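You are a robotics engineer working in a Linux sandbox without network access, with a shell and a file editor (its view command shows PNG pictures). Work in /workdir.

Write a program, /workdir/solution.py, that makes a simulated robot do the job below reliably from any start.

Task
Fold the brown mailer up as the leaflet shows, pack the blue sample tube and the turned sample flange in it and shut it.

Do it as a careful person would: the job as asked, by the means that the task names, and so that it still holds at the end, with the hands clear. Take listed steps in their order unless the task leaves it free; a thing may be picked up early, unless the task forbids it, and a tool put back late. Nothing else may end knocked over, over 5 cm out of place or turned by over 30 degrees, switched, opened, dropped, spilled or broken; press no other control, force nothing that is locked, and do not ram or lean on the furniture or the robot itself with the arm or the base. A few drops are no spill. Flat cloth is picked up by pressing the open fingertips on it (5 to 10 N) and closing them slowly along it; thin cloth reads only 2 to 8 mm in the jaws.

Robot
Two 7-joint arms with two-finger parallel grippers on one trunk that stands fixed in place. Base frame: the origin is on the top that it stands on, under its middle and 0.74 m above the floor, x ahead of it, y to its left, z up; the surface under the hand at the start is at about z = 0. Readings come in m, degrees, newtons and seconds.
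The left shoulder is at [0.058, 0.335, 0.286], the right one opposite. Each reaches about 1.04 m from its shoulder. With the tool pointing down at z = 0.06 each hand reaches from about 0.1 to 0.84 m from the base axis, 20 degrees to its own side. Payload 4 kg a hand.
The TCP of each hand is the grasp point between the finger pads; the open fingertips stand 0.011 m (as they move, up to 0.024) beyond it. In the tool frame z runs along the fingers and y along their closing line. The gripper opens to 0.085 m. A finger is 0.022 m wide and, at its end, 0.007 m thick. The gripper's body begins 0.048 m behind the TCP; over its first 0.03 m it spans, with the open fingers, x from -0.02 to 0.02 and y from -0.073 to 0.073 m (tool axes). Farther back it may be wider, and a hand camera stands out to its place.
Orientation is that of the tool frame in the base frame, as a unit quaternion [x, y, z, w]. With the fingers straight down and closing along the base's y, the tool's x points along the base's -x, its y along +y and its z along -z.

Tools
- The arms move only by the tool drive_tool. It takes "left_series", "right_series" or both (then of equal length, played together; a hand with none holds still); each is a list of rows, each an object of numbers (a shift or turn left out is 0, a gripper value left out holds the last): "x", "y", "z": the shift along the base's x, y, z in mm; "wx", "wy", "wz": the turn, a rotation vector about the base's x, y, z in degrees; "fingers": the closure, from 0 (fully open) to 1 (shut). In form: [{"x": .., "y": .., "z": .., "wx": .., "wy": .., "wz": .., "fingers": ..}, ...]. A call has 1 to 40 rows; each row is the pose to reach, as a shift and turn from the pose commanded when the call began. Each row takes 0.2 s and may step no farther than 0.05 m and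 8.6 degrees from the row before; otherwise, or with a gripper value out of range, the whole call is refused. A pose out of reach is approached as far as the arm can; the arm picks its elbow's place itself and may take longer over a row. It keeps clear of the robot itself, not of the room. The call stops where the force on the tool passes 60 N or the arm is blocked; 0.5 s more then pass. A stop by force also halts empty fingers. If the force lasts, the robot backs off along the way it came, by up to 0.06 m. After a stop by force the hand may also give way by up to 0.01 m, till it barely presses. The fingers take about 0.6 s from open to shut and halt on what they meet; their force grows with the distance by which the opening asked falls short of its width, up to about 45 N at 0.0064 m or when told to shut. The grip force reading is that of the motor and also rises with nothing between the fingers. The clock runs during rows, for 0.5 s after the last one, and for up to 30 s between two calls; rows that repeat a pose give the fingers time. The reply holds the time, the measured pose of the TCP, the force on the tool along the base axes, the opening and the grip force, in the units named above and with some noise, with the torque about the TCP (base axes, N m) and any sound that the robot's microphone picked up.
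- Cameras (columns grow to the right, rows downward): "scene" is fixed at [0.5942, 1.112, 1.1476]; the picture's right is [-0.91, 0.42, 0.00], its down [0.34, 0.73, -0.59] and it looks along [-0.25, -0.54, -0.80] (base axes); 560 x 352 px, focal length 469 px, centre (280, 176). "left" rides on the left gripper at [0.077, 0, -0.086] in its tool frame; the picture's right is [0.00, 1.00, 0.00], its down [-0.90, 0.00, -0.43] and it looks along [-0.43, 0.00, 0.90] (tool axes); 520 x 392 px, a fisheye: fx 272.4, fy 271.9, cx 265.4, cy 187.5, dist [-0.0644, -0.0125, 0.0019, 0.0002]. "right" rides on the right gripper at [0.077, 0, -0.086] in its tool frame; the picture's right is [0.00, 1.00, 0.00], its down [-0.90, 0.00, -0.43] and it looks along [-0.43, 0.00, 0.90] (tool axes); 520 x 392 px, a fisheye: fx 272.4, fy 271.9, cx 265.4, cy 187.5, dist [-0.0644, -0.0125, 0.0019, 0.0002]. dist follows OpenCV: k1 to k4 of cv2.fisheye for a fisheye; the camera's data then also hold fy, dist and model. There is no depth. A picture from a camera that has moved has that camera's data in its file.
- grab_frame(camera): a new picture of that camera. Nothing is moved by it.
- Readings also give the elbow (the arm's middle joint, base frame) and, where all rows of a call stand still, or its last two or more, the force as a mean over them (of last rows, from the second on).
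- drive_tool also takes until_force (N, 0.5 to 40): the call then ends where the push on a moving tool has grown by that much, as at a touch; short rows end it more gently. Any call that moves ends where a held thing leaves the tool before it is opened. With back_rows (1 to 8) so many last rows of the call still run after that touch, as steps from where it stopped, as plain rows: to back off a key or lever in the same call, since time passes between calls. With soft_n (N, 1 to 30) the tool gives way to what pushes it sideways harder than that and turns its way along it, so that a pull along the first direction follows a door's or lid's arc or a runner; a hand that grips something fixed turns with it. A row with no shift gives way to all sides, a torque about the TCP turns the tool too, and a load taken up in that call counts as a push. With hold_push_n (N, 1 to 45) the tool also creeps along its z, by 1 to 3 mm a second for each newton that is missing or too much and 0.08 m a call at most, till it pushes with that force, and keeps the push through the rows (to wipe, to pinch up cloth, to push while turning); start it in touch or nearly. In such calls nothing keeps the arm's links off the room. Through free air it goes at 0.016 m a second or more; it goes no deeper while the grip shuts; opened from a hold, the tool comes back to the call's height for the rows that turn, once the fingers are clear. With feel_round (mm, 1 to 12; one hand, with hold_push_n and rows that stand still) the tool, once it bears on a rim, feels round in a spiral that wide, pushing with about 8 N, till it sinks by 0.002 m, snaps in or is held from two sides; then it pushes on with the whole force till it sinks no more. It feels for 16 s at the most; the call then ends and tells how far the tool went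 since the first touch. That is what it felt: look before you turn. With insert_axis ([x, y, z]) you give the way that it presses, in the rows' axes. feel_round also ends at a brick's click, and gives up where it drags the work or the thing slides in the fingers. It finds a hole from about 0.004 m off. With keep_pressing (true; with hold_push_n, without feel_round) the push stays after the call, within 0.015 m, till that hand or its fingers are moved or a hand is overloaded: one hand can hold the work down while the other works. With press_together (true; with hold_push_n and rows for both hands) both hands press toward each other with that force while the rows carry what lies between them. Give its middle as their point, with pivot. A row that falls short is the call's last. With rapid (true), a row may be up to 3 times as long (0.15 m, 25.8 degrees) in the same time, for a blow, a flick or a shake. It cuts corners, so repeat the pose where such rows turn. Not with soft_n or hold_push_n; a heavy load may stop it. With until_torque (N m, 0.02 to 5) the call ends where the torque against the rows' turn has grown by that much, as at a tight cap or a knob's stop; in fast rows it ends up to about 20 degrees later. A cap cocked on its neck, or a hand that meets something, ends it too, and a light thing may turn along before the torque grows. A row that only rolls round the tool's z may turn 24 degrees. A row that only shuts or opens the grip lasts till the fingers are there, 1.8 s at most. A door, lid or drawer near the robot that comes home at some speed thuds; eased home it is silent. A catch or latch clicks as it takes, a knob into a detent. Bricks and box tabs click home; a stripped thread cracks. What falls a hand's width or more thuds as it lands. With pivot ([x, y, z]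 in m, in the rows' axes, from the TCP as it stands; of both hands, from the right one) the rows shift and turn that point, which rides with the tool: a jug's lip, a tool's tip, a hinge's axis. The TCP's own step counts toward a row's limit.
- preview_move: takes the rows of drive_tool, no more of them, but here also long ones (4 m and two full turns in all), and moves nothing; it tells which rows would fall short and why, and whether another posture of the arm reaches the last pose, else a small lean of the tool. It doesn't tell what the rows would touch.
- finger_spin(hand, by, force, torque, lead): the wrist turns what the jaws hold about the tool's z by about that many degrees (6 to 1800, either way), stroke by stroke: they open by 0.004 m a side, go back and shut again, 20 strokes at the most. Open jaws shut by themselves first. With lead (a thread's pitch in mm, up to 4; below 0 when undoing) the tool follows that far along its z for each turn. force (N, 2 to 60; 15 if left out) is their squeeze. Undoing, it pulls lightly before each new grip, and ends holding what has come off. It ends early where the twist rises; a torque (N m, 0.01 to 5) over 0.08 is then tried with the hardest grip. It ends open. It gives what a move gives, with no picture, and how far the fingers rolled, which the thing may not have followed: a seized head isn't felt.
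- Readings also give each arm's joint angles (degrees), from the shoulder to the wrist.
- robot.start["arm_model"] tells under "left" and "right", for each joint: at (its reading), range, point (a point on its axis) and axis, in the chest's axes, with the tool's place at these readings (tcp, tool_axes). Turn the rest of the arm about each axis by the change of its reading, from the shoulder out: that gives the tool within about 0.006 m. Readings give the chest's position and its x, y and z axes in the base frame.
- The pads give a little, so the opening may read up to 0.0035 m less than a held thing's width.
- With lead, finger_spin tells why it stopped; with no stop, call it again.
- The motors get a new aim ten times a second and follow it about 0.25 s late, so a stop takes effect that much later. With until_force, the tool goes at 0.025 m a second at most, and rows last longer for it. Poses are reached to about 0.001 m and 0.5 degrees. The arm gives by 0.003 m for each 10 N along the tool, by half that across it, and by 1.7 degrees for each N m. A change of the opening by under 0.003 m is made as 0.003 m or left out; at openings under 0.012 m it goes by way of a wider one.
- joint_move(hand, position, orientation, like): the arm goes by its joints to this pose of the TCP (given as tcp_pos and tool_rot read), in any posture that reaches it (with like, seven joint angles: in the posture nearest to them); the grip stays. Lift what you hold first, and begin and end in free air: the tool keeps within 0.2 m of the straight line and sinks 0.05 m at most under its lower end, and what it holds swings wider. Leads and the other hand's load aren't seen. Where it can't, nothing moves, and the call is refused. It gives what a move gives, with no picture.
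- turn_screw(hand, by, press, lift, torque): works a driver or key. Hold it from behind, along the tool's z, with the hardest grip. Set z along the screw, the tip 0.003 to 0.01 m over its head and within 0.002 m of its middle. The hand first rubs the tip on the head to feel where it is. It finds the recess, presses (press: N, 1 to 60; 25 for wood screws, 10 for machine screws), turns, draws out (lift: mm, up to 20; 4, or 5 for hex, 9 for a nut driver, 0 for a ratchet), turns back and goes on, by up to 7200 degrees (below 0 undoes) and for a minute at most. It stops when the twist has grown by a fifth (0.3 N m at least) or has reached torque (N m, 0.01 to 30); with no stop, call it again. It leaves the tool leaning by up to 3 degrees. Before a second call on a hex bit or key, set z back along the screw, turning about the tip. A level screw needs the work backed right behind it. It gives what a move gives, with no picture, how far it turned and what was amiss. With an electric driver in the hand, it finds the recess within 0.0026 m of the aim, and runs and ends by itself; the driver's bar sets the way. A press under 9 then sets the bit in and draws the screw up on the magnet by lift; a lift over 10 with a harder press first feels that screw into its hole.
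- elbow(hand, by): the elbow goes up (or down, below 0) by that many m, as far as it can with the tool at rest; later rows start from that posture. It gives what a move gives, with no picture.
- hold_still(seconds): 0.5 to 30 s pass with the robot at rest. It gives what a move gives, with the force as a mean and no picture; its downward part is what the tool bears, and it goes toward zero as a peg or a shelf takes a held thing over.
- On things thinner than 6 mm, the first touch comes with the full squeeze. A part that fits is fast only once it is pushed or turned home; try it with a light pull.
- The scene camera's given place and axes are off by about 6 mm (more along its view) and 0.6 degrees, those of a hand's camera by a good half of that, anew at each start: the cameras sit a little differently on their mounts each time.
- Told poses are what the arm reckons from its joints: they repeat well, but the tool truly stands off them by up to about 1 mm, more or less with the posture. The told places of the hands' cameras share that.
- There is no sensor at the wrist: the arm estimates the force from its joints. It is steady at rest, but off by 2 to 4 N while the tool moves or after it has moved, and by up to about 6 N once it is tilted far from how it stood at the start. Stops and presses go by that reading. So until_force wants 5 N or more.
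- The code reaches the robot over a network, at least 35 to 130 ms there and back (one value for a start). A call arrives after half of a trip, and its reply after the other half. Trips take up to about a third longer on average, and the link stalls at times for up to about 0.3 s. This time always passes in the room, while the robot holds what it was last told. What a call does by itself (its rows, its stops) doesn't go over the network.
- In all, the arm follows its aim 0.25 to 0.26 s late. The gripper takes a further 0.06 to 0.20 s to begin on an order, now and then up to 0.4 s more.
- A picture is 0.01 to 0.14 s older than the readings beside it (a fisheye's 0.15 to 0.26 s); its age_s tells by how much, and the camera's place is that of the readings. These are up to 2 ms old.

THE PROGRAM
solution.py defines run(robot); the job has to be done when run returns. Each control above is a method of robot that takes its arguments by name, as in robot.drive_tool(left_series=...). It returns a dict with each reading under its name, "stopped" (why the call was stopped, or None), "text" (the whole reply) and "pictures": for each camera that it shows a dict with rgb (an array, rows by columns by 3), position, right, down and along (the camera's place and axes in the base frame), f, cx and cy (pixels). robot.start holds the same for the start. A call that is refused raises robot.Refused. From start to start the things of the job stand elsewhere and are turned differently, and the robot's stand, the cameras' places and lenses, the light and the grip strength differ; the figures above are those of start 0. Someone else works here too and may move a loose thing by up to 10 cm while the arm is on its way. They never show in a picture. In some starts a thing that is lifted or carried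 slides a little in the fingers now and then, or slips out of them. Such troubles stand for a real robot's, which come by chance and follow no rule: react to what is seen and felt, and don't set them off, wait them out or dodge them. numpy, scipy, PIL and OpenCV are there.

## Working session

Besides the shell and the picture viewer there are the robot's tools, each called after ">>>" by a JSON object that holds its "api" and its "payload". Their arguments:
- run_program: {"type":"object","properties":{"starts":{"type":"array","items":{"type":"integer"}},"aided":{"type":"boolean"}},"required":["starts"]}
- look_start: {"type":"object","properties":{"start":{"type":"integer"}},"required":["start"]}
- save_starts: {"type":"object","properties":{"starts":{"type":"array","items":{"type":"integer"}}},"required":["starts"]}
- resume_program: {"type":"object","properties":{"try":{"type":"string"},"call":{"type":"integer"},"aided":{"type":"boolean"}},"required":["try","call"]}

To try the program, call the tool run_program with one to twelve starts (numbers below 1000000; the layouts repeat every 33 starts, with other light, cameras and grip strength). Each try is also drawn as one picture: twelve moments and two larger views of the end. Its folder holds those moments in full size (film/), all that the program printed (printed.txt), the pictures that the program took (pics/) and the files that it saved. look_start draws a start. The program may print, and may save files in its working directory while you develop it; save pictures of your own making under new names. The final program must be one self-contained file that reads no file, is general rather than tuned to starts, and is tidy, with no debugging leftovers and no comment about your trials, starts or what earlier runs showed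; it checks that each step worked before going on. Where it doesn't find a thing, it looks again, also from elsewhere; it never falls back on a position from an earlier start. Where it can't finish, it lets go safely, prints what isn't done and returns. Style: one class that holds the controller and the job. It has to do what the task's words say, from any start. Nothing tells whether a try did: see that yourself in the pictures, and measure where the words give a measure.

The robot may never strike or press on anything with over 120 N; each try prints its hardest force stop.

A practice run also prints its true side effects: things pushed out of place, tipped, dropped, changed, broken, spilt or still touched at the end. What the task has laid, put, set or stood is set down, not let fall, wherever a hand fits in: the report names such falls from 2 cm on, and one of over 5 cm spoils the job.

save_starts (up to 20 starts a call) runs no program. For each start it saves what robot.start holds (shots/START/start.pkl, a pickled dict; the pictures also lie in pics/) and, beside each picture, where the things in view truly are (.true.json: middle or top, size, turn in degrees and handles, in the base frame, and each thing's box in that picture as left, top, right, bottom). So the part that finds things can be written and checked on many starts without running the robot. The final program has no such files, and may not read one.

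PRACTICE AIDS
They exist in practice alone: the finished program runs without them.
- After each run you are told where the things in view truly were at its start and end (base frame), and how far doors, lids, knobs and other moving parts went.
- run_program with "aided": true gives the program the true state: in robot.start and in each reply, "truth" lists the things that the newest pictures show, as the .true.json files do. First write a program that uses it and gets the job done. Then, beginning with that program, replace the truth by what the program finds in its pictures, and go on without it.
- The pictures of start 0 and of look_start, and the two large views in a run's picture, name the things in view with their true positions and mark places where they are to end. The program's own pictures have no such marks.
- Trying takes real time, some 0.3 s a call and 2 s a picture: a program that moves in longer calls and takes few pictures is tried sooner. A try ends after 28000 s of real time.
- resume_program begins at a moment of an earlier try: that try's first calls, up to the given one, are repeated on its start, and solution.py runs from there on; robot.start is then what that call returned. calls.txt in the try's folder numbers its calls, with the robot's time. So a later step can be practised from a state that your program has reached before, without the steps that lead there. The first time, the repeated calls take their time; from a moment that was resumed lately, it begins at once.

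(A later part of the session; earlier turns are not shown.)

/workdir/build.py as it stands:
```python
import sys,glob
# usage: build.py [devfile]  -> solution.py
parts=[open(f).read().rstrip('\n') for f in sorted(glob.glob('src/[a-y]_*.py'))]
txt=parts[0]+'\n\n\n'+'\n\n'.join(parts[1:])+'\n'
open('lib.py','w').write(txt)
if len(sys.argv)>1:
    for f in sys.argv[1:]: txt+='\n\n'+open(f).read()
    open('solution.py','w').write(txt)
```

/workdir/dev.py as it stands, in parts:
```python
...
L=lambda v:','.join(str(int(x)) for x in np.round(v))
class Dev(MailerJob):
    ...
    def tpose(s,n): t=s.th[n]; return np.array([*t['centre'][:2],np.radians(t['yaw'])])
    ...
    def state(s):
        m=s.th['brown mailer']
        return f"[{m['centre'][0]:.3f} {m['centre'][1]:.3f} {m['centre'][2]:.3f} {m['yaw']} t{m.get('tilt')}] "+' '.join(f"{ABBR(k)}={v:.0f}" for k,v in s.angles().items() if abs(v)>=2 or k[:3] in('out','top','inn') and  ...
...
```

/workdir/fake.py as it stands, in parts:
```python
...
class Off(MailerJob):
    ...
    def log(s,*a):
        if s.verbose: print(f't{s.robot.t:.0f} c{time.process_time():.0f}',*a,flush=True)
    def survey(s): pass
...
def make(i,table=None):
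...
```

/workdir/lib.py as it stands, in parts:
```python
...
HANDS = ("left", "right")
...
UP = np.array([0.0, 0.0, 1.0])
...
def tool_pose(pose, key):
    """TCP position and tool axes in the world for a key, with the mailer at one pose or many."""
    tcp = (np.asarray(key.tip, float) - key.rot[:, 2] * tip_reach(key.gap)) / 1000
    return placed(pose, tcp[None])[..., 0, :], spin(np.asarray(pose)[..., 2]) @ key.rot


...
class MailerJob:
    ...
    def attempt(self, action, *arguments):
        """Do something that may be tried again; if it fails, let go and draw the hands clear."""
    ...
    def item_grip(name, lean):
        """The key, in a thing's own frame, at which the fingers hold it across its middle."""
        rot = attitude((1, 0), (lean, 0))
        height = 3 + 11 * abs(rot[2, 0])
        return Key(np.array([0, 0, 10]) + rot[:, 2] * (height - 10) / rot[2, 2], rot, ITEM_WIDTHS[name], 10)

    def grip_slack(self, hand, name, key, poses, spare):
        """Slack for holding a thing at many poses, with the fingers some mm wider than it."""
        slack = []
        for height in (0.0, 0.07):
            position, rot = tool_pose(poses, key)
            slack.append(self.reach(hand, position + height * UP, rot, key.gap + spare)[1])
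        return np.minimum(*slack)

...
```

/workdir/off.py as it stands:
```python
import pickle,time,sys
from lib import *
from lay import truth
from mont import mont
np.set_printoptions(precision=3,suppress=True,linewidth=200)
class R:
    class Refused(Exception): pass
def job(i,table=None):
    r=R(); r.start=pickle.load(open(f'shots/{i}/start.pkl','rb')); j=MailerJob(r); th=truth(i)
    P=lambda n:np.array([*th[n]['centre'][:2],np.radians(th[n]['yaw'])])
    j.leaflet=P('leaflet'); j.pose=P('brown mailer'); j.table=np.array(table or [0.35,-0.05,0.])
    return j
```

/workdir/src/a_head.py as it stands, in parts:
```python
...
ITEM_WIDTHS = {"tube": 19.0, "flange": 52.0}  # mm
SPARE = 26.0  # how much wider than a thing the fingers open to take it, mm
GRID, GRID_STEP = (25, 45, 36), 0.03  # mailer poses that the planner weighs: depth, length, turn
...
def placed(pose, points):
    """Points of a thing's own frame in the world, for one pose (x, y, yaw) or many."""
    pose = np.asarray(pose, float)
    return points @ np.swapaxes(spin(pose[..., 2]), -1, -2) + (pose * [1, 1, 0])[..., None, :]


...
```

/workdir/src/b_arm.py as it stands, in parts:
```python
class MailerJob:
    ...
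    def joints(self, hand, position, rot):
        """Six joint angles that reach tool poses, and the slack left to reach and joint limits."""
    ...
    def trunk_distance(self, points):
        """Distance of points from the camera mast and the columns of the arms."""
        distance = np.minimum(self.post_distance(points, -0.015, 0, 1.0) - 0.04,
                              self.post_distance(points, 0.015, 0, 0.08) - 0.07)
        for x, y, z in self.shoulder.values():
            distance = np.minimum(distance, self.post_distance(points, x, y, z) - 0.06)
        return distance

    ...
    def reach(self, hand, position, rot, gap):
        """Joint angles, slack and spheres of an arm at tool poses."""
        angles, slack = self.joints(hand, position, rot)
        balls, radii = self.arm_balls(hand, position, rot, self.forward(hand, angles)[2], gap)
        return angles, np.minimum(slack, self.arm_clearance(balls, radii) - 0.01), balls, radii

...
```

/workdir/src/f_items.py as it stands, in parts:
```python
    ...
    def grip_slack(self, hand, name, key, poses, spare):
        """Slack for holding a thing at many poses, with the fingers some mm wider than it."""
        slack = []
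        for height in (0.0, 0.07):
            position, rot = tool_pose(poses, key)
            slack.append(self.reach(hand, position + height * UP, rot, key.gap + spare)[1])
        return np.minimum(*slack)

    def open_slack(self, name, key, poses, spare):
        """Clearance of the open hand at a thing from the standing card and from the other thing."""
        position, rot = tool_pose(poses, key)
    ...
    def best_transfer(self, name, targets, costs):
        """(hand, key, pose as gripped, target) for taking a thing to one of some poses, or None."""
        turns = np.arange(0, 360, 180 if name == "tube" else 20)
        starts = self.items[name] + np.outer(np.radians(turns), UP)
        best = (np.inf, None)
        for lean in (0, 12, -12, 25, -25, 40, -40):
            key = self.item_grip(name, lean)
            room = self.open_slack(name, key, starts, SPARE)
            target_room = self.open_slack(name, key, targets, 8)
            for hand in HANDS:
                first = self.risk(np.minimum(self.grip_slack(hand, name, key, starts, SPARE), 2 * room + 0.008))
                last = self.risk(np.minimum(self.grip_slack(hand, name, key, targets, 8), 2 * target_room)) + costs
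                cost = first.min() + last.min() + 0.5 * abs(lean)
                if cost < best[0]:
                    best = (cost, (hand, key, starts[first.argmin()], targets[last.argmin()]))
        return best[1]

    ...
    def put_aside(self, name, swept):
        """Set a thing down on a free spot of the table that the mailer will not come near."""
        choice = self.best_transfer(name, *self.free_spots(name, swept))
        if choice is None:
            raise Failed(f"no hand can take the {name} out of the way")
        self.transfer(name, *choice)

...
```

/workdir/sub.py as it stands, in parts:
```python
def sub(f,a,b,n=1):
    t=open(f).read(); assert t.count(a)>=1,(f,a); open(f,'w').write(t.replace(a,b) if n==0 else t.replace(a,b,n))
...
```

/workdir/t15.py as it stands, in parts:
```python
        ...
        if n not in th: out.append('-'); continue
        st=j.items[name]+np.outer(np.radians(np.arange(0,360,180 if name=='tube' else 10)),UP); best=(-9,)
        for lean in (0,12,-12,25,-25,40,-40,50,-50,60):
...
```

View /workdir/v/a.png

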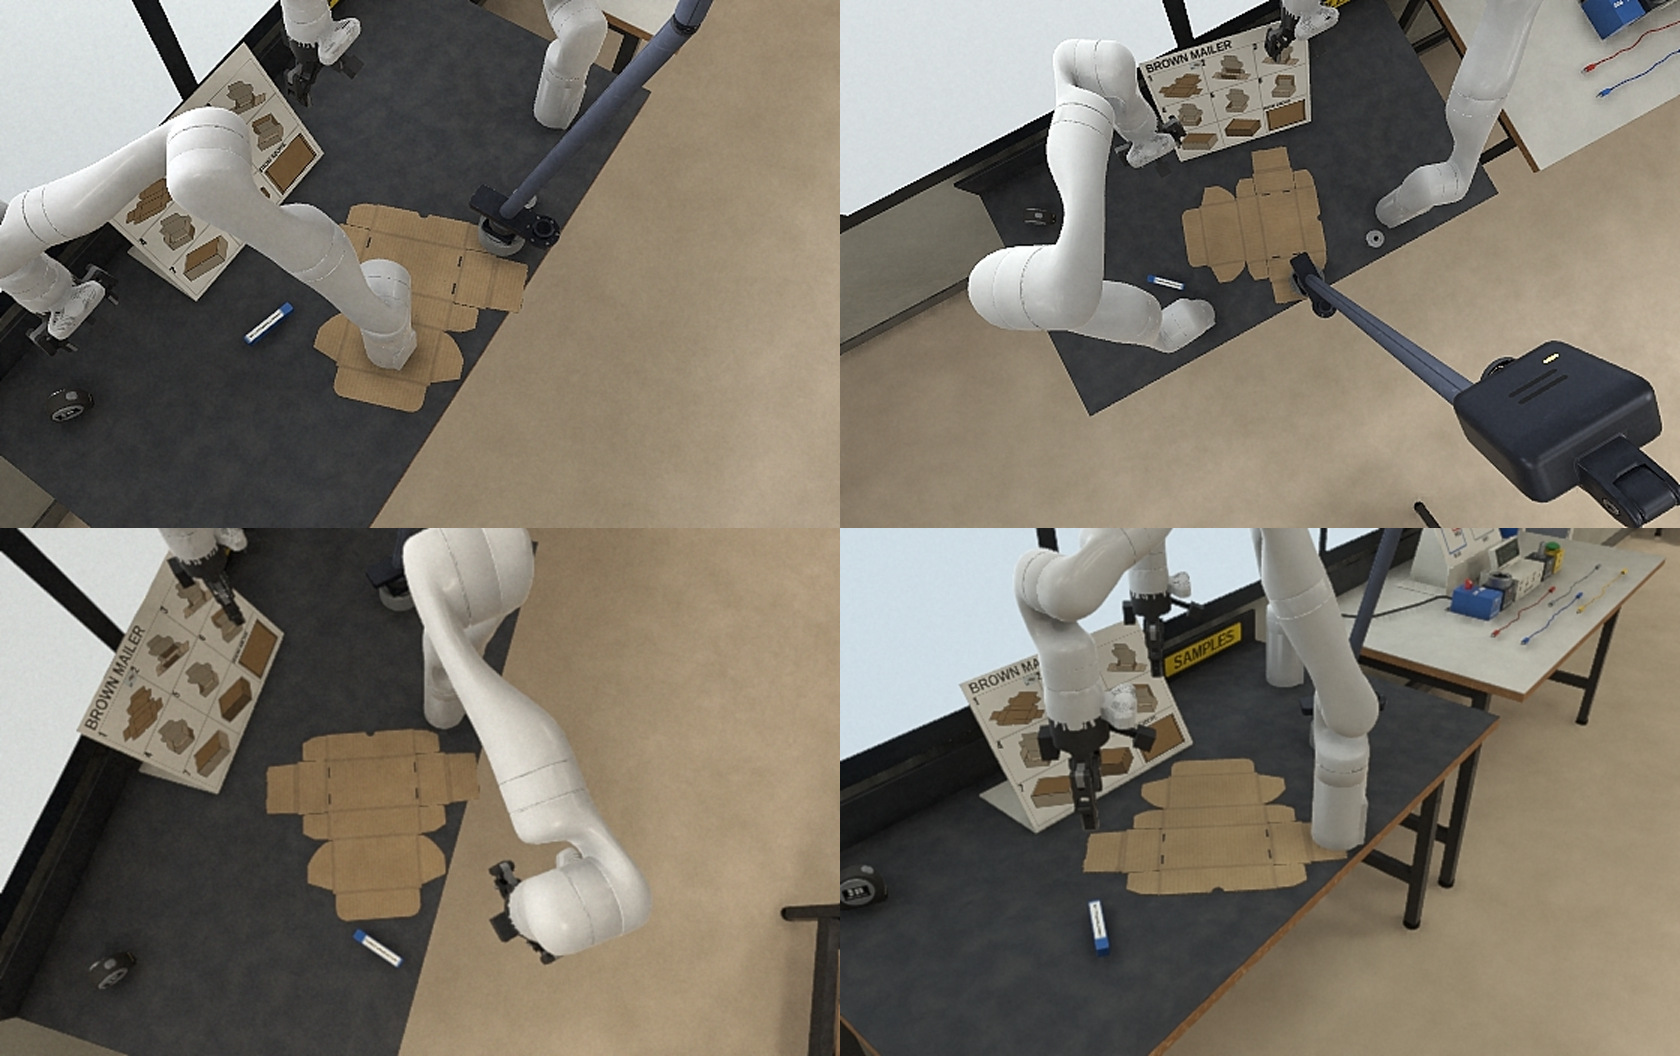

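```bash
cd /workdir && export OMP_NUM_THREADS=1 && cat > t16.py <<'E'
from fake import *
for i in (13,17,25,26,28,32,20,12):
    j=make(i); name='flange'; st=j.items[name]*[1,1,0]+np.outer(np.radians(np.arange(0,360,5)),UP); res=[]
    for gap in (78,68,46):
      res=[]
      for lean in (0,12,-12,25,-25,32,-32,40,-40,50,-50,60):
        key=j.item_grip(name,lean)._replace(gap=gap)
        for h in HANDS:
            s=j.grip_slack(h,name,key,st,0); k=s.argmax()
            p,R=tool_pose(st[k],key); a,js=j.joints(h,p,R); _,_,b,r=j.reach(h,p,R,key.gap); t=j.trunk_distance(b[:-3])-r[:-3]
            res.append((round(float(s[k]),3),h,lean,int(k*5),'j%.3f t%.3f b%d'%(js,t.min(),t.argmin())))
      print(i,gap,sorted(res)[::-1][:3])
E
python t16.py
```

```text
13 78 [(-0.012, 'left', 60, 310, 'j0.039 t-0.002 b15'), (-0.014, 'left', 50, 310, 'j0.094 t-0.004 b13'), (-0.014, 'left', -50, 130, 'j0.041 t-0.004 b13')]
13 68 [(-0.01, 'left', 60, 315, 'j0.054 t0.000 b4'), (-0.013, 'left', 50, 310, 'j0.092 t-0.003 b13'), (-0.013, 'left', -50, 130, 'j0.042 t-0.003 b13')]
13 46 [(-0.004, 'left', 60, 315, 'j0.050 t0.006 b4'), (-0.007, 'left', 50, 315, 'j0.101 t0.003 b4'), (-0.007, 'left', -50, 135, 'j0.047 t0.003 b0')]
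17 78 [(-0.006, 'right', 40, 65, 'j0.029 t0.004 b0'), (-0.008, 'right', 60, 55, 'j0.107 t0.002 b0'), (-0.008, 'left', 60, 55, 'j0.065 t0.002 b0')]
17 68 [(-0.004, 'right', 60, 55, 'j0.109 t0.006 b0'), (-0.004, 'right', 40, 65, 'j0.031 t0.006 b16'), (-0.004, 'left', 60, 55, 'j0.066 t0.006 b0')]
17 46 [(0.002, 'right', 60, 55, 'j0.112 t0.012 b16'), (0.002, 'right', 50, 55, 'j0.067 t0.012 b0'), (0.002, 'right', 40, 60, 'j0.028 t0.012 b0')]
25 78 [(-0.002, 'left', 40, 295, 'j0.036 t0.008 b15'), (-0.003, 'right', 60, 305, 'j0.076 t0.007 b4'), (-0.003, 'right', 40, 295, 'j0.018 t0.007 b20')]
25 68 [(-0.0, 'right', 60, 305, 'j0.078 t0.010 b4'), (-0.0, 'left', 60, 305, 'j0.118 t0.010 b4'), (-0.001, 'left', 32, 295, 'j0.001 t0.009 b4')]
25 46 [(0.007, 'right', 60, 305, 'j0.080 t0.017 b4'), (0.007, 'left', 60, 305, 'j0.121 t0.017 b4'), (0.004, 'right', 50, 305, 'j0.088 t0.014 b4')]
26 78 [(0.007, 'right', 60, 55, 'j0.126 t0.017 b0'), (0.007, 'right', 32, 65, 'j0.010 t0.017 b0'), (0.007, 'left', 60, 55, 'j0.080 t0.017 b0')]
26 68 [(0.01, 'right', 60, 55, 'j0.128 t0.020 b16'), (0.01, 'left', 60, 55, 'j0.081 t0.020 b16'), (0.009, 'right', 32, 65, 'j0.011 t0.019 b20')]
26 46 [(0.014, 'right', 60, 50, 'j0.126 t0.024 b0'), (0.014, 'left', 60, 50, 'j0.131 t0.024 b0'), (0.013, 'left', -40, 240, 'j0.023 t0.023 b4')]
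28 78 [(0.018, 'right', 60, 350, 'j0.183 t0.028 b2'), (0.018, 'right', 50, 350, 'j0.167 t0.028 b2'), (0.018, 'right', -50, 170, 'j0.069 t0.028 b6')]
28 68 [(0.021, 'right', 60, 350, 'j0.183 t0.031 b3'), (0.021, 'left', 60, 350, 'j0.072 t0.031 b3'), (0.019, 'right', 50, 350, 'j0.168 t0.029 b3')]
28 46 [(0.025, 'right', 60, 350, 'j0.185 t0.035 b3'), (0.025, 'left', 60, 350, 'j0.075 t0.035 b3'), (0.023, 'right', 50, 350, 'j0.171 t0.033 b3')]
32 78 [(0.011, 'right', 60, 315, 'j0.141 t0.021 b4'), (0.011, 'right', -40, 130, 'j0.039 t0.021 b0'), (0.011, 'left', 60, 315, 'j0.108 t0.021 b4')]
32 68 [(0.013, 'right', 60, 320, 'j0.162 t0.023 b4'), (0.013, 'left', 60, 320, 'j0.101 t0.023 b4'), (0.012, 'right', -40, 130, 'j0.040 t0.022 b20')]
32 46 [(0.023, 'right', 60, 320, 'j0.160 t0.033 b6'), (0.023, 'left', 60, 320, 'j0.104 t0.033 b6'), (0.018, 'right', 50, 320, 'j0.151 t0.028 b6')]
20 78 [(0.022, 'left', -40, 230, 'j0.030 t0.032 b4'), (0.02, 'right', 60, 40, 'j0.118 t0.030 b0'), (0.02, 'left', 60, 40, 'j0.156 t0.030 b0')]
20 68 [(0.026, 'left', -40, 230, 'j0.031 t0.036 b4'), (0.023, 'right', 50, 40, 'j0.077 t0.033 b0'), (0.023, 'left', 50, 40, 'j0.155 t0.033 b0')]
20 46 [(0.032, 'left', -40, 225, 'j0.049 t0.042 b3'), (0.028, 'right', 60, 30, 'j0.104 t0.038 b2'), (0.028, 'right', 50, 35, 'j0.071 t0.038 b2')]
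12 78 [(0.027, 'right', 60, 335, 'j0.193 t0.037 b4'), (0.027, 'left', 60, 335, 'j0.118 t0.037 b4'), (0.025, 'right', 50, 335, 'j0.189 t0.035 b4')]
12 68 [(0.029, 'right', 60, 335, 'j0.194 t0.039 b3'), (0.029, 'right', 50, 335, 'j0.190 t0.039 b3'), (0.029, 'right', -50, 155, 'j0.054 t0.039 b7')]
12 46 [(0.038, 'right', 60, 340, 'j0.190 t0.048 b6'), (0.038, 'left', 60, 340, 'j0.113 t0.048 b6'), (0.033, 'right', 50, 340, 'j0.192 t0.043 b6')]
```

```bash
cd /workdir && export OMP_NUM_THREADS=1 && cat sub.py && python - <<'E'
from sub import *
sub('src/f_items.py','''        """Slack for holding a thing at many poses, with the fingers some mm wider than it."""
        slack = []
        for height in (0.0, 0.07):
            position, rot = tool_pose(poses, key)
            slack.append(self.reach(hand, position + height * UP, rot, key.gap + spare)[1])
        return np.minimum(*slack)''','''        """Slack for holding a thing at many poses, with the fingers some mm wider than it.

        A thing may lie close to the trunk, so the safety margin round the arm may be used up for it.
        """
        position, rot = tool_pose(poses, key)
        positions = position + np.array([0.0, 0.07])[:, None, None] * UP
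        rots = np.array([rot, rot])
        slack = self.reach(hand, positions, rots, key.gap + spare)[1]
        return np.minimum(self.joints(hand, positions, rots)[1], np.maximum(slack, 0.0075 + slack / 4)).min(0)''')
sub('src/f_items.py','else 20)','else 10)')
sub('src/f_items.py','(0, 12, -12, 25, -25, 40, -40):','(0, 12, -12, 25, -25, 40, -40, 50, -50):')
sub('src/a_head.py','SPARE = 26.0','SPARE = 22.0')
E
python build.py && cat > t17.py <<'E'
from fake import *
for i in (13,17,25,26,28,32):
    j=make(i); j.robot.job=j
    cells = np.indices(GRID).reshape(3, -1).T
    j.grid = placed(j.table, (cells - np.array(GRID) // 2) * [GRID_STEP, GRID_STEP, 0]); j.grid[:, 2] = cells[:, 2] * 2 * np.pi / GRID[2]
    t0=time.process_time()
    try: j.put_aside('flange',[])
    except Failed as e: print(i,'FAILED',e)
    print(i,time.process_time()-t0,j.robot.warn)
E
python t17.py
cat > x.py <<'E'
import os,resource,traceback
def run(robot):
    j=Dev(robot); j.tag='survey'; t0=time.time(); out='DONE'
    try:
        j.survey(); j.log('surveyed',L((j.pose-j.tpose('brown mailer'))*1000))
        cells = np.indices(GRID).reshape(3, -1).T
        j.grid = placed(j.table, (cells - np.array(GRID) // 2) * [GRID_STEP, GRID_STEP, 0]); j.grid[:, 2] = cells[:, 2] * 2 * np.pi / GRID[2]
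        for name in ('flange','tube'):
            j.attempt(j.put_aside,name,[])
    except Failed as e: out='FAILED '+str(e)
    except Exception: out=traceback.format_exc()[-600:]
    j.log(out,j.state()); print(open('steps.txt').read(),'real %.0f cpu %.0f rss %d'%(time.time()-t0,time.process_time(),resource.getrusage(0).ru_maxrss//1000),os.uname()[1],os.cpu_count())
E
python build.py dev.py x.py
```

```text
def sub(f,a,b,n=1):
    t=open(f).read(); assert t.count(a)>=1,(f,a); open(f,'w').write(t.replace(a,b) if n==0 else t.replace(a,b,n))
def cut(f,a,b,new):
    t=open(f).read(); i=t.index(a); k=t.index(b,i) if b else len(t); open(f,'w').write(t[:i]+new+t[k:])
t0 c2 set flange left [-0.766 -0.    -0.643] [ 0.17  -0.145  0.   ]  -63,-307,0 -21
13 2.099781326 []
t3 c4 set flange right [-0.643 -0.    -0.766] [ 0.271 -0.34   1.047]  188,-278,0 79
17 1.7678021039999998 []
t2 c6 set flange left [-0.643 -0.    -0.766] [0.171 0.165 0.   ]  -2,-269,0 25
25 1.8165229359999993 []
t3 c7 set flange left [ 0.643 -0.    -0.766] [ 0.26  -0.375  4.189]  142,-269,0 -105
26 1.4565923290000002 []
t2 c8 set flange right [-0.643 -0.    -0.766] [ 0.184 -0.157  0.524]  284,-199,0 89
28 0.8968140999999994 []
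t2 c9 set flange left [-0.766 -0.    -0.643] [0.234 0.01  0.524]  293,200,0 159
32 1.0158808760000007 []
```

>>> {"api": "run_program", "payload": {"starts": [13,17,25,18,26,32], "aided": true}}

```text
start 13: the program ran to its end; ended at 55 s after 28 calls; force stops 0; side effects: none; picture: runs/050_start13/film.png
truly, at the start (base frame, m): brown mailer middle [0.119, 0.164, 0.002], turned 21.0 degrees; blue sample tube middle [0.281, 0.425, 0.01], turned 76.0 degrees; brown mailer inside top [0.118, 0.168, 0.003], turned 21.0 degrees; turned sample flange middle [0.003, -0.095, 0.009], turned 21.0 degrees; tape measure middle [0.49, 0.76, 0.033], turned -120.0 degrees; brown mailer right front ear middle [0.269, 0.125, 0.002], turned to -0.0 degrees (shut 90.0, open 0.0); leaflet middle [0.528, 0.255, 0.133], turned -91.0 degrees; brown mailer right inner wall middle [0.31, 0.236, 0.002], turned to 0.0 degrees (shut 90.0, open 0.0); brown mailer right wall top middle [0.278, 0.224, 0.002], turned to 0.0 degrees (shut 90.0, open 0.0); brown mailer right outer wall middle [0.246, 0.212, 0.002], turned to -0.0 degrees (shut 90.0, open 0.0); brown mailer front wall middle [0.151, 0.079, 0.002], turned to 0.0 degrees (shut 90.0, open 0.0); brown mailer right back ear middle [0.206, 0.292, 0.002], turned to 0.0 degrees (shut 90.0, open 0.0); brown mailer right lid wing middle [0.164, 0.373, 0.002], turned to 0.0 degrees (shut 90.0, open 0.0)
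truly, at the end (base frame, m): brown mailer middle [0.119, 0.164, 0.002], turned 21.0 degrees; blue sample tube middle [0.281, 0.425, 0.01], turned 76.0 degrees; brown mailer inside top [0.118, 0.168, 0.003], turned 21.0 degrees; turned sample flange middle [0.003, -0.095, 0.009], turned 21.0 degrees; brown mailer right back ear middle [0.206, 0.292, 0.002], turned to 0.0 degrees (shut 90.0, open 0.0); brown mailer right inner wall middle [0.31, 0.236, 0.002], turned to 0.0 degrees (shut 90.0, open 0.0); brown mailer right wall top middle [0.278, 0.224, 0.002], turned to 0.0 degrees (shut 90.0, open 0.0); brown mailer right lid wing middle [0.164, 0.373, 0.002], turned to 0.0 degrees (shut 90.0, open 0.0); brown mailer right outer wall middle [0.246, 0.212, 0.002], turned to -0.0 degrees (shut 90.0, open 0.0); leaflet middle [0.528, 0.255, 0.133], turned -91.0 degrees; brown mailer right front ear middle [0.269, 0.125, 0.002], turned to -0.0 degrees (shut 90.0, open 0.0); brown mailer back wall middle [0.087, 0.249, 0.002], turned to -0.0 degrees (shut 90.0, open 0.0); brown mailer lid middle [0.056, 0.332, 0.002], turned to -0.0 degrees (shut 90.0, open 0.0); brown mailer tuck flap middle [0.026, 0.412, 0.002], turned to -0.0 degrees (shut 90.0, open 0.0); brown mailer front wall middle [0.151, 0.079, 0.002], turned to 0.0 degrees (shut 90.0, open 0.0); brown mailer left lid wing middle [-0.052, 0.292, 0.002], turned to 0.0 degrees (shut 90.0, open 0.0)
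truly, parts that move: brown mailer right front ear turns from 90 (shut) to 0 (open) degrees: -0 at the start, -0 to -0 on the way, -0 at the end; brown mailer right inner wall turns from 90 (shut) to 0 (open) degrees: 0 at the start, 0 to 0 on the way, 0 at the end; brown mailer right wall top turns from 90 (shut) to 0 (open) degrees: 0 at the start, 0 to 0 on the way, 0 at the end; brown mailer right outer wall turns from 90 (shut) to 0 (open) degrees: -0 at the start, -0 to -0 on the way, -0 at the end; brown mailer front wall turns from 90 (shut) to 0 (open) degrees: 0 at the start, 0 to 0 on the way, 0 at the end; brown mailer right back ear turns from 90 (shut) to 0 (open) degrees: 0 at the start, 0 to 0 on the way, 0 at the end; brown mailer right lid wing turns from 90 (shut) to 0 (open) degrees: 0 at the start, 0 to 0 on the way, 0 at the end; brown mailer tuck flap turns from 90 (shut) to 0 (open) degrees: -0 at the start, -0 to -0 on the way, -0 at the end
28 t55 seen"], project(view, points)) > 0.9)
                    ~~~~~~~^^^^^^^^^^^^^^^^^^^^^^^^^^^^^^^^^^^^^
  File "solution.py", line 290, in sampled
    return ndimage.map_coordinates(image, np.moveaxis(pixels[..., ::-1], -1, 0), order=1)
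           ~~~~~~~~~~~~~~~~~~~~~~~^^^^^^^^^^^^^^^^^^^^^^^^^^^^^^^^^^^^^^^^^^^^^^^^^^^^^^^
    raise RuntimeError('input and output rank must be > 0')
RuntimeError: input and output rank must be > 0
 [0.119 0.164 0.002 21.0 t0] 
 real 92 cpu 15 rss 341 vm 2

start 17: the program ran to its end; ended at 55 s after 28 calls; force stops 0; side effects: none; picture: runs/050_start17/film.png
truly, at the start (base frame, m): brown mailer middle [0.184, -0.016, 0.002], turned -19.0 degrees; blue sample tube middle [0.191, 0.37, 0.01], turned -133.0 degrees; brown mailer inside top [0.185, -0.012, 0.003], turned -19.0 degrees; turned sample flange middle [0.009, -0.243, 0.009], turned 75.0 degrees; leaflet middle [0.554, -0.062, 0.133], turned -101.0 degrees; brown mailer right lid wing middle [0.352, 0.116, 0.002], turned to 0.0 degrees (shut 90.0, open 0.0); brown mailer right inner wall middle [0.376, -0.084, 0.002], turned to 0.0 degrees (shut 90.0, open 0.0); brown mailer tuck flap middle [0.271, 0.234, 0.002], turned to -0.0 degrees (shut 90.0, open 0.0); brown mailer right wall top middle [0.344, -0.072, 0.002], turned to 0.0 degrees (shut 90.0, open 0.0); brown mailer lid middle [0.243, 0.153, 0.002], turned to -0.0 degrees (shut 90.0, open 0.0); brown mailer right back ear middle [0.332, 0.026, 0.002], turned to 0.0 degrees (shut 90.0, open 0.0); brown mailer right front ear middle [0.273, -0.142, 0.002], turned to -0.0 degrees (shut 90.0, open 0.0); brown mailer right outer wall middle [0.311, -0.061, 0.002], turned to -0.0 degrees (shut 90.0, open 0.0); brown mailer back wall middle [0.214, 0.069, 0.002], turned to -0.0 degrees (shut 90.0, open 0.0); brown mailer left lid wing middle [0.134, 0.192, 0.002], turned to 0.0 degrees (shut 90.0, open 0.0); brown mailer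 left back ear middle [0.094, 0.11, 0.002], turned to 0.0 degrees (shut 90.0, open 0.0)
truly, at the end (base frame, m): brown mailer middle [0.184, -0.016, 0.002], turned -19.0 degrees; blue sample tube middle [0.191, 0.37, 0.01], turned -133.0 degrees; brown mailer inside top [0.185, -0.012, 0.003], turned -19.0 degrees; turned sample flange middle [0.009, -0.243, 0.009], turned 75.0 degrees; brown mailer tuck flap middle [0.271, 0.234, 0.002], turned to -0.0 degrees (shut 90.0, open 0.0); brown mailer left lid wing middle [0.134, 0.192, 0.002], turned to 0.0 degrees (shut 90.0, open 0.0); brown mailer lid middle [0.243, 0.153, 0.002], turned to -0.0 degrees (shut 90.0, open 0.0); brown mailer left back ear middle [0.094, 0.11, 0.002], turned to 0.0 degrees (shut 90.0, open 0.0); brown mailer right lid wing middle [0.352, 0.116, 0.002], turned to 0.0 degrees (shut 90.0, open 0.0); brown mailer back wall middle [0.214, 0.069, 0.002], turned to -0.0 degrees (shut 90.0, open 0.0); brown mailer right back ear middle [0.332, 0.026, 0.002], turned to 0.0 degrees (shut 90.0, open 0.0); brown mailer left outer wall middle [0.056, 0.028, 0.002], turned to -0.0 degrees (shut 90.0, open 0.0); brown mailer left wall top middle [0.023, 0.04, 0.002], turned to 0.0 degrees (shut 90.0, open 0.0); brown mailer left inner wall middle [-0.009, 0.051, 0.002], turned to 0.0 degrees (shut 90.0, open 0.0); leaflet middle [0.554, -0.062, 0.133], turned -101.0 degrees; brown mailer right outer wall middle [0.311, -0.061, 0.002], turned to -0.0 degrees (shut 90.0, open 0.0)
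truly, parts that move: brown mailer right lid wing turns from 90 (shut) to 0 (open) degrees: 0 at the start, 0 to 0 on the way, 0 at the end; brown mailer right inner wall turns from 90 (shut) to 0 (open) degrees: 0 at the start, 0 to 0 on the way, 0 at the end; brown mailer tuck flap turns from 90 (shut) to 0 (open) degrees: -0 at the start, -0 to -0 on the way, -0 at the end; brown mailer right wall top turns from 90 (shut) to 0 (open) degrees: 0 at the start, 0 to 0 on the way, 0 at the end; brown mailer lid turns from 90 (shut) to 0 (open) degrees: -0 at the start, -0 to -0 on the way, -0 at the end; brown mailer right back ear turns from 90 (shut) to 0 (open) degrees: 0 at the start, 0 to 0 on the way, 0 at the end; brown mailer right front ear turns from 90 (shut) to 0 (open) degrees: -0 at the start, -0 to -0 on the way, -0 at the end; brown mailer right outer wall turns from 90 (shut) to 0 (open) degrees: -0 at the start, -0 to -0 on the way, -0 at the end
28 t55 seen"], project(view, points)) > 0.9)
                    ~~~~~~~^^^^^^^^^^^^^^^^^^^^^^^^^^^^^^^^^^^^^
  File "solution.py", line 290, in sampled
    return ndimage.map_coordinates(image, np.moveaxis(pixels[..., ::-1], -1, 0), order=1)
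           ~~~~~~~~~~~~~~~~~~~~~~~^^^^^^^^^^^^^^^^^^^^^^^^^^^^^^^^^^^^^^^^^^^^^^^^^^^^^^^
    raise RuntimeError('input and output rank must be > 0')
RuntimeError: input and output rank must be > 0
 [0.184 -0.016 0.002 -19.0 t0] 
 real 84 cpu 15 rss 342 vm 2

start 25: the program ran to its end; ended at 62 s after 33 calls; force stops 0; side effects: none; picture: runs/050_start25/film.png
truly, at the start (base frame, m): brown mailer middle [0.287, 0.407, 0.002], turned -25.0 degrees; blue sample tube middle [0.438, 0.726, 0.01], turned 119.0 degrees; brown mailer inside top [0.289, 0.411, 0.003], turned -25.0 degrees; turned sample flange middle [0.022, 0.238, 0.009], turned 49.0 degrees; leaflet middle [0.52, 0.047, 0.133], turned -135.0 degrees; brown mailer left lid wing middle [0.258, 0.619, 0.002], turned to 0.0 degrees (shut 90.0, open 0.0); brown mailer right front ear middle [0.364, 0.273, 0.002], turned to -0.0 degrees (shut 90.0, open 0.0); brown mailer tuck flap middle [0.398, 0.648, 0.002], turned to -0.0 degrees (shut 90.0, open 0.0); brown mailer left back ear middle [0.21, 0.541, 0.002], turned to 0.0 degrees (shut 90.0, open 0.0); brown mailer right inner wall middle [0.473, 0.322, 0.002], turned to 0.0 degrees (shut 90.0, open 0.0); brown mailer right wall top middle [0.441, 0.336, 0.002], turned to 0.0 degrees (shut 90.0, open 0.0); brown mailer lid middle [0.362, 0.57, 0.002], turned to -0.0 degrees (shut 90.0, open 0.0); brown mailer front wall middle [0.249, 0.325, 0.002], turned to 0.0 degrees (shut 90.0, open 0.0); brown mailer right outer wall middle [0.41, 0.351, 0.002], turned to -0.0 degrees (shut 90.0, open 0.0); brown mailer left inner wall middle [0.102, 0.493, 0.002], turned to -0.0 degrees (shut 90.0, open 0.0); brown mailer left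 wall top middle [0.133, 0.478, 0.002], turned to -0.0 degrees (shut 90.0, open 0.0)
truly, at the end (base frame, m): brown mailer middle [0.287, 0.407, 0.002], turned -25.0 degrees; blue sample tube middle [0.438, 0.726, 0.01], turned 119.0 degrees; brown mailer inside top [0.289, 0.411, 0.003], turned -25.0 degrees; turned sample flange middle [0.022, 0.238, 0.009], turned 49.0 degrees; brown mailer tuck flap middle [0.398, 0.648, 0.002], turned to -0.0 degrees (shut 90.0, open 0.0); brown mailer lid middle [0.362, 0.57, 0.002], turned to -0.0 degrees (shut 90.0, open 0.0); brown mailer right lid wing middle [0.467, 0.522, 0.002], turned to 0.0 degrees (shut 90.0, open 0.0); brown mailer left lid wing middle [0.258, 0.619, 0.002], turned to 0.0 degrees (shut 90.0, open 0.0); brown mailer back wall middle [0.325, 0.489, 0.002], turned to -0.0 degrees (shut 90.0, open 0.0); brown mailer right back ear middle [0.439, 0.435, 0.002], turned to 0.0 degrees (shut 90.0, open 0.0); brown mailer left back ear middle [0.21, 0.541, 0.002], turned to 0.0 degrees (shut 90.0, open 0.0); brown mailer right front ear middle [0.364, 0.273, 0.002], turned to -0.0 degrees (shut 90.0, open 0.0); brown mailer right outer wall middle [0.41, 0.351, 0.002], turned to -0.0 degrees (shut 90.0, open 0.0); brown mailer front wall middle [0.249, 0.325, 0.002], turned to 0.0 degrees (shut 90.0, open 0.0); brown mailer right wall top middle [0.441, 0.336, 0.002], turned to 0.0 degrees (shut 90.0, open 0.0); brown mailer right inner wall middle [0.473, 0.322, 0.002], turned to 0.0 degrees (shut 90.0, open 0.0)
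truly, parts that move: brown mailer left lid wing turns from 90 (shut) to 0 (open) degrees: 0 at the start, 0 to 0 on the way, 0 at the end; brown mailer right front ear turns from 90 (shut) to 0 (open) degrees: -0 at the start, -0 to -0 on the way, -0 at the end; brown mailer tuck flap turns from 90 (shut) to 0 (open) degrees: -0 at the start, -0 to -0 on the way, -0 at the end; brown mailer left back ear turns from 90 (shut) to 0 (open) degrees: 0 at the start, 0 to 0 on the way, 0 at the end; brown mailer right inner wall turns from 90 (shut) to 0 (open) degrees: 0 at the start, 0 to 0 on the way, 0 at the end; brown mailer right wall top turns from 90 (shut) to 0 (open) degrees: 0 at the start, 0 to 0 on the way, 0 at the end; brown mailer lid turns from 90 (shut) to 0 (open) degrees: -0 at the start, -0 to -0 on the way, -0 at the end; brown mailer front wall turns from 90 (shut) to 0 (open) degrees: 0 at the start, 0 to 0 on the way, 0 at the end
33 t62 seen"], project(view, points)) > 0.9)
                    ~~~~~~~^^^^^^^^^^^^^^^^^^^^^^^^^^^^^^^^^^^^^
  File "solution.py", line 290, in sampled
    return ndimage.map_coordinates(image, np.moveaxis(pixels[..., ::-1], -1, 0), order=1)
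           ~~~~~~~~~~~~~~~~~~~~~~~^^^^^^^^^^^^^^^^^^^^^^^^^^^^^^^^^^^^^^^^^^^^^^^^^^^^^^^
    raise RuntimeError('input and output rank must be > 0')
RuntimeError: input and output rank must be > 0
 [0.287 0.407 0.002 -25.0 t0] 
 real 93 cpu 15 rss 424 vm 2

start 18: the program ran to its end; ended at 53 s after 27 calls; force stops 0; side effects: none; picture: runs/050_start18/film.png
truly, at the start (base frame, m): brown mailer middle [0.286, 0.335, 0.002], turned 177.0 degrees; blue sample tube middle [0.486, 0.524, 0.01], turned -80.0 degrees; brown mailer inside top [0.286, 0.331, 0.003], turned 177.0 degrees; leaflet middle [0.531, 0.041, 0.133], turned -137.0 degrees; brown mailer left lid wing middle [0.393, 0.15, 0.002], turned to 0.0 degrees (shut 90.0, open 0.0); brown mailer tuck flap middle [0.274, 0.07, 0.002], turned to -0.0 degrees (shut 90.0, open 0.0); brown mailer lid middle [0.278, 0.156, 0.002], turned to -0.0 degrees (shut 90.0, open 0.0); brown mailer left front ear middle [0.416, 0.418, 0.002], turned to -0.0 degrees (shut 90.0, open 0.0); brown mailer left back ear middle [0.408, 0.24, 0.002], turned to 0.0 degrees (shut 90.0, open 0.0); brown mailer back wall middle [0.282, 0.244, 0.002], turned to -0.0 degrees (shut 90.0, open 0.0); brown mailer front wall middle [0.29, 0.425, 0.002], turned to 0.0 degrees (shut 90.0, open 0.0); brown mailer left wall top middle [0.456, 0.327, 0.002], turned to 0.0 degrees (shut 90.0, open 0.0); brown mailer left outer wall middle [0.421, 0.329, 0.002], turned to -0.0 degrees (shut 90.0, open 0.0); brown mailer left inner wall middle [0.49, 0.325, 0.002], turned to 0.0 degrees (shut 90.0, open 0.0); brown mailer right lid wing middle [0.163, 0.16, 0.002], turned to 0.0 degrees (shut 90.0, open 0.0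); brown mailer right back ear middle [0.156, 0.252, 0.002], turned to 0.0 degrees (shut 90.0, open 0.0)
truly, at the end (base frame, m): brown mailer middle [0.286, 0.335, 0.002], turned 177.0 degrees; blue sample tube middle [0.486, 0.524, 0.01], turned -80.0 degrees; brown mailer inside top [0.286, 0.331, 0.003], turned 177.0 degrees; turned sample flange middle [0.009, 0.189, 0.009], turned -91.0 degrees; brown mailer left front ear middle [0.416, 0.418, 0.002], turned to -0.0 degrees (shut 90.0, open 0.0); brown mailer left wall top middle [0.456, 0.327, 0.002], turned to 0.0 degrees (shut 90.0, open 0.0); brown mailer front wall middle [0.29, 0.425, 0.002], turned to 0.0 degrees (shut 90.0, open 0.0); brown mailer left inner wall middle [0.49, 0.325, 0.002], turned to 0.0 degrees (shut 90.0, open 0.0); brown mailer left outer wall middle [0.421, 0.329, 0.002], turned to -0.0 degrees (shut 90.0, open 0.0); brown mailer tuck flap middle [0.274, 0.07, 0.002], turned to -0.0 degrees (shut 90.0, open 0.0); brown mailer lid middle [0.278, 0.156, 0.002], turned to -0.0 degrees (shut 90.0, open 0.0); brown mailer left lid wing middle [0.393, 0.15, 0.002], turned to 0.0 degrees (shut 90.0, open 0.0); brown mailer right lid wing middle [0.163, 0.16, 0.002], turned to 0.0 degrees (shut 90.0, open 0.0); brown mailer back wall middle [0.282, 0.244, 0.002], turned to -0.0 degrees (shut 90.0, open 0.0); leaflet middle [0.531, 0.041, 0.133], turned -137.0 degrees; brown mailer left back ear middle [0.408, 0.24, 0.002], turned to 0.0 degrees (shut 90.0, open 0.0)
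truly, parts that move: brown mailer left lid wing turns from 90 (shut) to 0 (open) degrees: 0 at the start, 0 to 0 on the way, 0 at the end; brown mailer tuck flap turns from 90 (shut) to 0 (open) degrees: -0 at the start, -0 to -0 on the way, -0 at the end; brown mailer lid turns from 90 (shut) to 0 (open) degrees: -0 at the start, -0 to -0 on the way, -0 at the end; brown mailer left front ear turns from 90 (shut) to 0 (open) degrees: -0 at the start, -0 to -0 on the way, -0 at the end; brown mailer left back ear turns from 90 (shut) to 0 (open) degrees: 0 at the start, 0 to 0 on the way, 0 at the end; brown mailer back wall turns from 90 (shut) to 0 (open) degrees: -0 at the start, -0 to -0 on the way, -0 at the end; brown mailer front wall turns from 90 (shut) to 0 (open) degrees: 0 at the start, 0 to 0 on the way, 0 at the end; brown mailer left wall top turns from 90 (shut) to 0 (open) degrees: 0 at the start, 0 to 0 on the way, 0 at the end
27 t53 seen"], project(view, points)) > 0.9)
                    ~~~~~~~^^^^^^^^^^^^^^^^^^^^^^^^^^^^^^^^^^^^^
  File "solution.py", line 290, in sampled
    return ndimage.map_coordinates(image, np.moveaxis(pixels[..., ::-1], -1, 0), order=1)
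           ~~~~~~~~~~~~~~~~~~~~~~~^^^^^^^^^^^^^^^^^^^^^^^^^^^^^^^^^^^^^^^^^^^^^^^^^^^^^^^
    raise RuntimeError('input and output rank must be > 0')
RuntimeError: input and output rank must be > 0
 [0.286 0.335 0.002 177.0 t0] 
 real 91 cpu 18 rss 394 vm 2

start 26: the program ran to its end; ended at 54 s after 28 calls; force stops 0; side effects: none; picture: runs/050_start26/film.png
truly, at the start (base frame, m): brown mailer middle [0.192, -0.078, 0.002], turned -15.0 degrees; blue sample tube middle [0.312, 0.452, 0.01], turned 96.0 degrees; brown mailer inside top [0.193, -0.075, 0.003], turned -15.0 degrees; turned sample flange middle [0.027, -0.228, 0.009], turned 171.0 degrees; leaflet middle [0.581, 0.068, 0.133], turned -89.0 degrees; brown mailer right inner wall middle [0.389, -0.132, 0.002], turned to 0.0 degrees (shut 90.0, open 0.0); brown mailer right wall top middle [0.356, -0.123, 0.002], turned to 0.0 degrees (shut 90.0, open 0.0); brown mailer right outer wall middle [0.323, -0.114, 0.002], turned to -0.0 degrees (shut 90.0, open 0.0); brown mailer right front ear middle [0.291, -0.197, 0.002], turned to -0.0 degrees (shut 90.0, open 0.0); brown mailer right lid wing middle [0.351, 0.065, 0.002], turned to 0.0 degrees (shut 90.0, open 0.0); brown mailer tuck flap middle [0.261, 0.177, 0.002], turned to -0.0 degrees (shut 90.0, open 0.0); brown mailer right back ear middle [0.337, -0.025, 0.002], turned to 0.0 degrees (shut 90.0, open 0.0); brown mailer lid middle [0.239, 0.095, 0.002], turned to -0.0 degrees (shut 90.0, open 0.0); brown mailer front wall middle [0.169, -0.166, 0.002], turned to 0.0 degrees (shut 90.0, open 0.0); tape measure middle [0.54, 0.61, 0.033], turned -120.0 degrees
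truly, at the end (base frame, m): brown mailer middle [0.192, -0.078, 0.002], turned -15.0 degrees; blue sample tube middle [0.312, 0.452, 0.01], turned 96.0 degrees; brown mailer inside top [0.193, -0.075, 0.003], turned -15.0 degrees; turned sample flange middle [0.027, -0.228, 0.009], turned 171.0 degrees; tape measure middle [0.54, 0.61, 0.033], turned -120.0 degrees; brown mailer tuck flap middle [0.261, 0.177, 0.002], turned to -0.0 degrees (shut 90.0, open 0.0); brown mailer right inner wall middle [0.389, -0.132, 0.002], turned to 0.0 degrees (shut 90.0, open 0.0); brown mailer right wall top middle [0.356, -0.123, 0.002], turned to 0.0 degrees (shut 90.0, open 0.0); brown mailer right front ear middle [0.291, -0.197, 0.002], turned to -0.0 degrees (shut 90.0, open 0.0); brown mailer right outer wall middle [0.323, -0.114, 0.002], turned to -0.0 degrees (shut 90.0, open 0.0); brown mailer lid middle [0.239, 0.095, 0.002], turned to -0.0 degrees (shut 90.0, open 0.0); brown mailer right lid wing middle [0.351, 0.065, 0.002], turned to 0.0 degrees (shut 90.0, open 0.0); brown mailer right back ear middle [0.337, -0.025, 0.002], turned to 0.0 degrees (shut 90.0, open 0.0); brown mailer front wall middle [0.169, -0.166, 0.002], turned to 0.0 degrees (shut 90.0, open 0.0); leaflet middle [0.581, 0.068, 0.133], turned -89.0 degrees; brown mailer left lid wing middle [0.128, 0.125, 0.002], turned to 0.0 degrees (shut 90.0, open 0.0)
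truly, parts that move: brown mailer right inner wall turns from 90 (shut) to 0 (open) degrees: 0 at the start, 0 to 0 on the way, 0 at the end; brown mailer right wall top turns from 90 (shut) to 0 (open) degrees: 0 at the start, 0 to 0 on the way, 0 at the end; brown mailer right outer wall turns from 90 (shut) to 0 (open) degrees: -0 at the start, -0 to -0 on the way, -0 at the end; brown mailer right front ear turns from 90 (shut) to 0 (open) degrees: -0 at the start, -0 to -0 on the way, -0 at the end; brown mailer right lid wing turns from 90 (shut) to 0 (open) degrees: 0 at the start, 0 to 0 on the way, 0 at the end; brown mailer tuck flap turns from 90 (shut) to 0 (open) degrees: -0 at the start, -0 to -0 on the way, -0 at the end; brown mailer right back ear turns from 90 (shut) to 0 (open) degrees: 0 at the start, 0 to 0 on the way, 0 at the end; brown mailer lid turns from 90 (shut) to 0 (open) degrees: -0 at the start, -0 to -0 on the way, -0 at the end
28 t54 seen"], project(view, points)) > 0.9)
                    ~~~~~~~^^^^^^^^^^^^^^^^^^^^^^^^^^^^^^^^^^^^^
  File "solution.py", line 290, in sampled
    return ndimage.map_coordinates(image, np.moveaxis(pixels[..., ::-1], -1, 0), order=1)
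           ~~~~~~~~~~~~~~~~~~~~~~~^^^^^^^^^^^^^^^^^^^^^^^^^^^^^^^^^^^^^^^^^^^^^^^^^^^^^^^
    raise RuntimeError('input and output rank must be > 0')
RuntimeError: input and output rank must be > 0
 [0.192 -0.078 0.002 -15.0 t0] 
 real 81 cpu 12 rss 341 vm 2

start 32: the program ran to its end; ended at 64 s after 32 calls; force stops 0; side effects: none; picture: runs/050_start32/film.png
truly, at the start (base frame, m): brown mailer middle [0.263, 0.364, 0.002], turned -129.0 degrees; blue sample tube middle [0.522, 0.639, 0.01], turned 90.0 degrees; brown mailer inside top [0.266, 0.361, 0.003], turned -129.0 degrees; turned sample flange middle [-0.005, 0.22, 0.009], turned 57.0 degrees; leaflet middle [0.595, 0.081, 0.133], turned -127.0 degrees; brown mailer right lid wing middle [0.329, 0.161, 0.002], turned to 0.0 degrees (shut 90.0, open 0.0); brown mailer left inner wall middle [0.392, 0.522, 0.002], turned to 0.0 degrees (shut 90.0, open 0.0); brown mailer left wall top middle [0.371, 0.495, 0.002], turned to 0.0 degrees (shut 90.0, open 0.0); brown mailer left back ear middle [0.412, 0.405, 0.002], turned to 0.0 degrees (shut 90.0, open 0.0); brown mailer left outer wall middle [0.349, 0.468, 0.002], turned to -0.0 degrees (shut 90.0, open 0.0); brown mailer tuck flap middle [0.468, 0.196, 0.002], turned to -0.0 degrees (shut 90.0, open 0.0); brown mailer left lid wing middle [0.475, 0.339, 0.002], turned to 0.0 degrees (shut 90.0, open 0.0); brown mailer right back ear middle [0.252, 0.21, 0.002], turned to 0.0 degrees (shut 90.0, open 0.0); brown mailer left front ear middle [0.274, 0.518, 0.002], turned to -0.0 degrees (shut 90.0, open 0.0); brown mailer lid middle [0.402, 0.25, 0.002], turned to -0.0 degrees (shut 90.0, open 0.0); brown mailer back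 wall middle [0.333, 0.306, 0.002], turned to -0.0 degrees (shut 90.0, open 0.0)
truly, at the end (base frame, m): brown mailer middle [0.263, 0.364, 0.002], turned -129.0 degrees; blue sample tube middle [0.522, 0.639, 0.01], turned 90.0 degrees; brown mailer inside top [0.266, 0.361, 0.003], turned -129.0 degrees; turned sample flange middle [-0.005, 0.22, 0.009], turned 57.0 degrees; brown mailer back wall middle [0.333, 0.306, 0.002], turned to -0.0 degrees (shut 90.0, open 0.0); brown mailer right back ear middle [0.252, 0.21, 0.002], turned to 0.0 degrees (shut 90.0, open 0.0); brown mailer right outer wall middle [0.178, 0.259, 0.002], turned to -0.0 degrees (shut 90.0, open 0.0); brown mailer lid middle [0.402, 0.25, 0.002], turned to -0.0 degrees (shut 90.0, open 0.0); brown mailer right lid wing middle [0.329, 0.161, 0.002], turned to 0.0 degrees (shut 90.0, open 0.0); brown mailer right wall top middle [0.155, 0.232, 0.002], turned to 0.0 degrees (shut 90.0, open 0.0); brown mailer left inner wall middle [0.392, 0.522, 0.002], turned to 0.0 degrees (shut 90.0, open 0.0); brown mailer right inner wall middle [0.134, 0.206, 0.002], turned to 0.0 degrees (shut 90.0, open 0.0); brown mailer front wall middle [0.193, 0.421, 0.002], turned to 0.0 degrees (shut 90.0, open 0.0); brown mailer right front ear middle [0.114, 0.323, 0.002], turned to -0.0 degrees (shut 90.0, open 0.0); brown mailer left wall top middle [0.371, 0.495, 0.002], turned to 0.0 degrees (shut 90.0, open 0.0); brown mailer left back ear middle [0.412, 0.405, 0.002], turned to 0.0 degrees (shut 90.0, open 0.0)
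truly, parts that move: brown mailer right lid wing turns from 90 (shut) to 0 (open) degrees: 0 at the start, 0 to 0 on the way, 0 at the end; brown mailer left inner wall turns from 90 (shut) to 0 (open) degrees: 0 at the start, 0 to 0 on the way, 0 at the end; brown mailer left wall top turns from 90 (shut) to 0 (open) degrees: 0 at the start, 0 to 0 on the way, 0 at the end; brown mailer left back ear turns from 90 (shut) to 0 (open) degrees: 0 at the start, 0 to 0 on the way, 0 at the end; brown mailer left outer wall turns from 90 (shut) to 0 (open) degrees: -0 at the start, -0 to -0 on the way, -0 at the end; brown mailer tuck flap turns from 90 (shut) to 0 (open) degrees: -0 at the start, -0 to -0 on the way, -0 at the end; brown mailer left lid wing turns from 90 (shut) to 0 (open) degrees: 0 at the start, 0 to 0 on the way, 0 at the end; brown mailer right back ear turns from 90 (shut) to 0 (open) degrees: 0 at the start, 0 to 0 on the way, 0 at the end
32 t64 seen"], project(view, points)) > 0.9)
                    ~~~~~~~^^^^^^^^^^^^^^^^^^^^^^^^^^^^^^^^^^^^^
  File "solution.py", line 290, in sampled
    return ndimage.map_coordinates(image, np.moveaxis(pixels[..., ::-1], -1, 0), order=1)
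           ~~~~~~~~~~~~~~~~~~~~~~~^^^^^^^^^^^^^^^^^^^^^^^^^^^^^^^^^^^^^^^^^^^^^^^^^^^^^^^
    raise RuntimeError('input and output rank must be > 0')
RuntimeError: input and output rank must be > 0
 [0.263 0.364 0.002 -129.0 t0] 
 real 96 cpu 15 rss 392 vm 2
```

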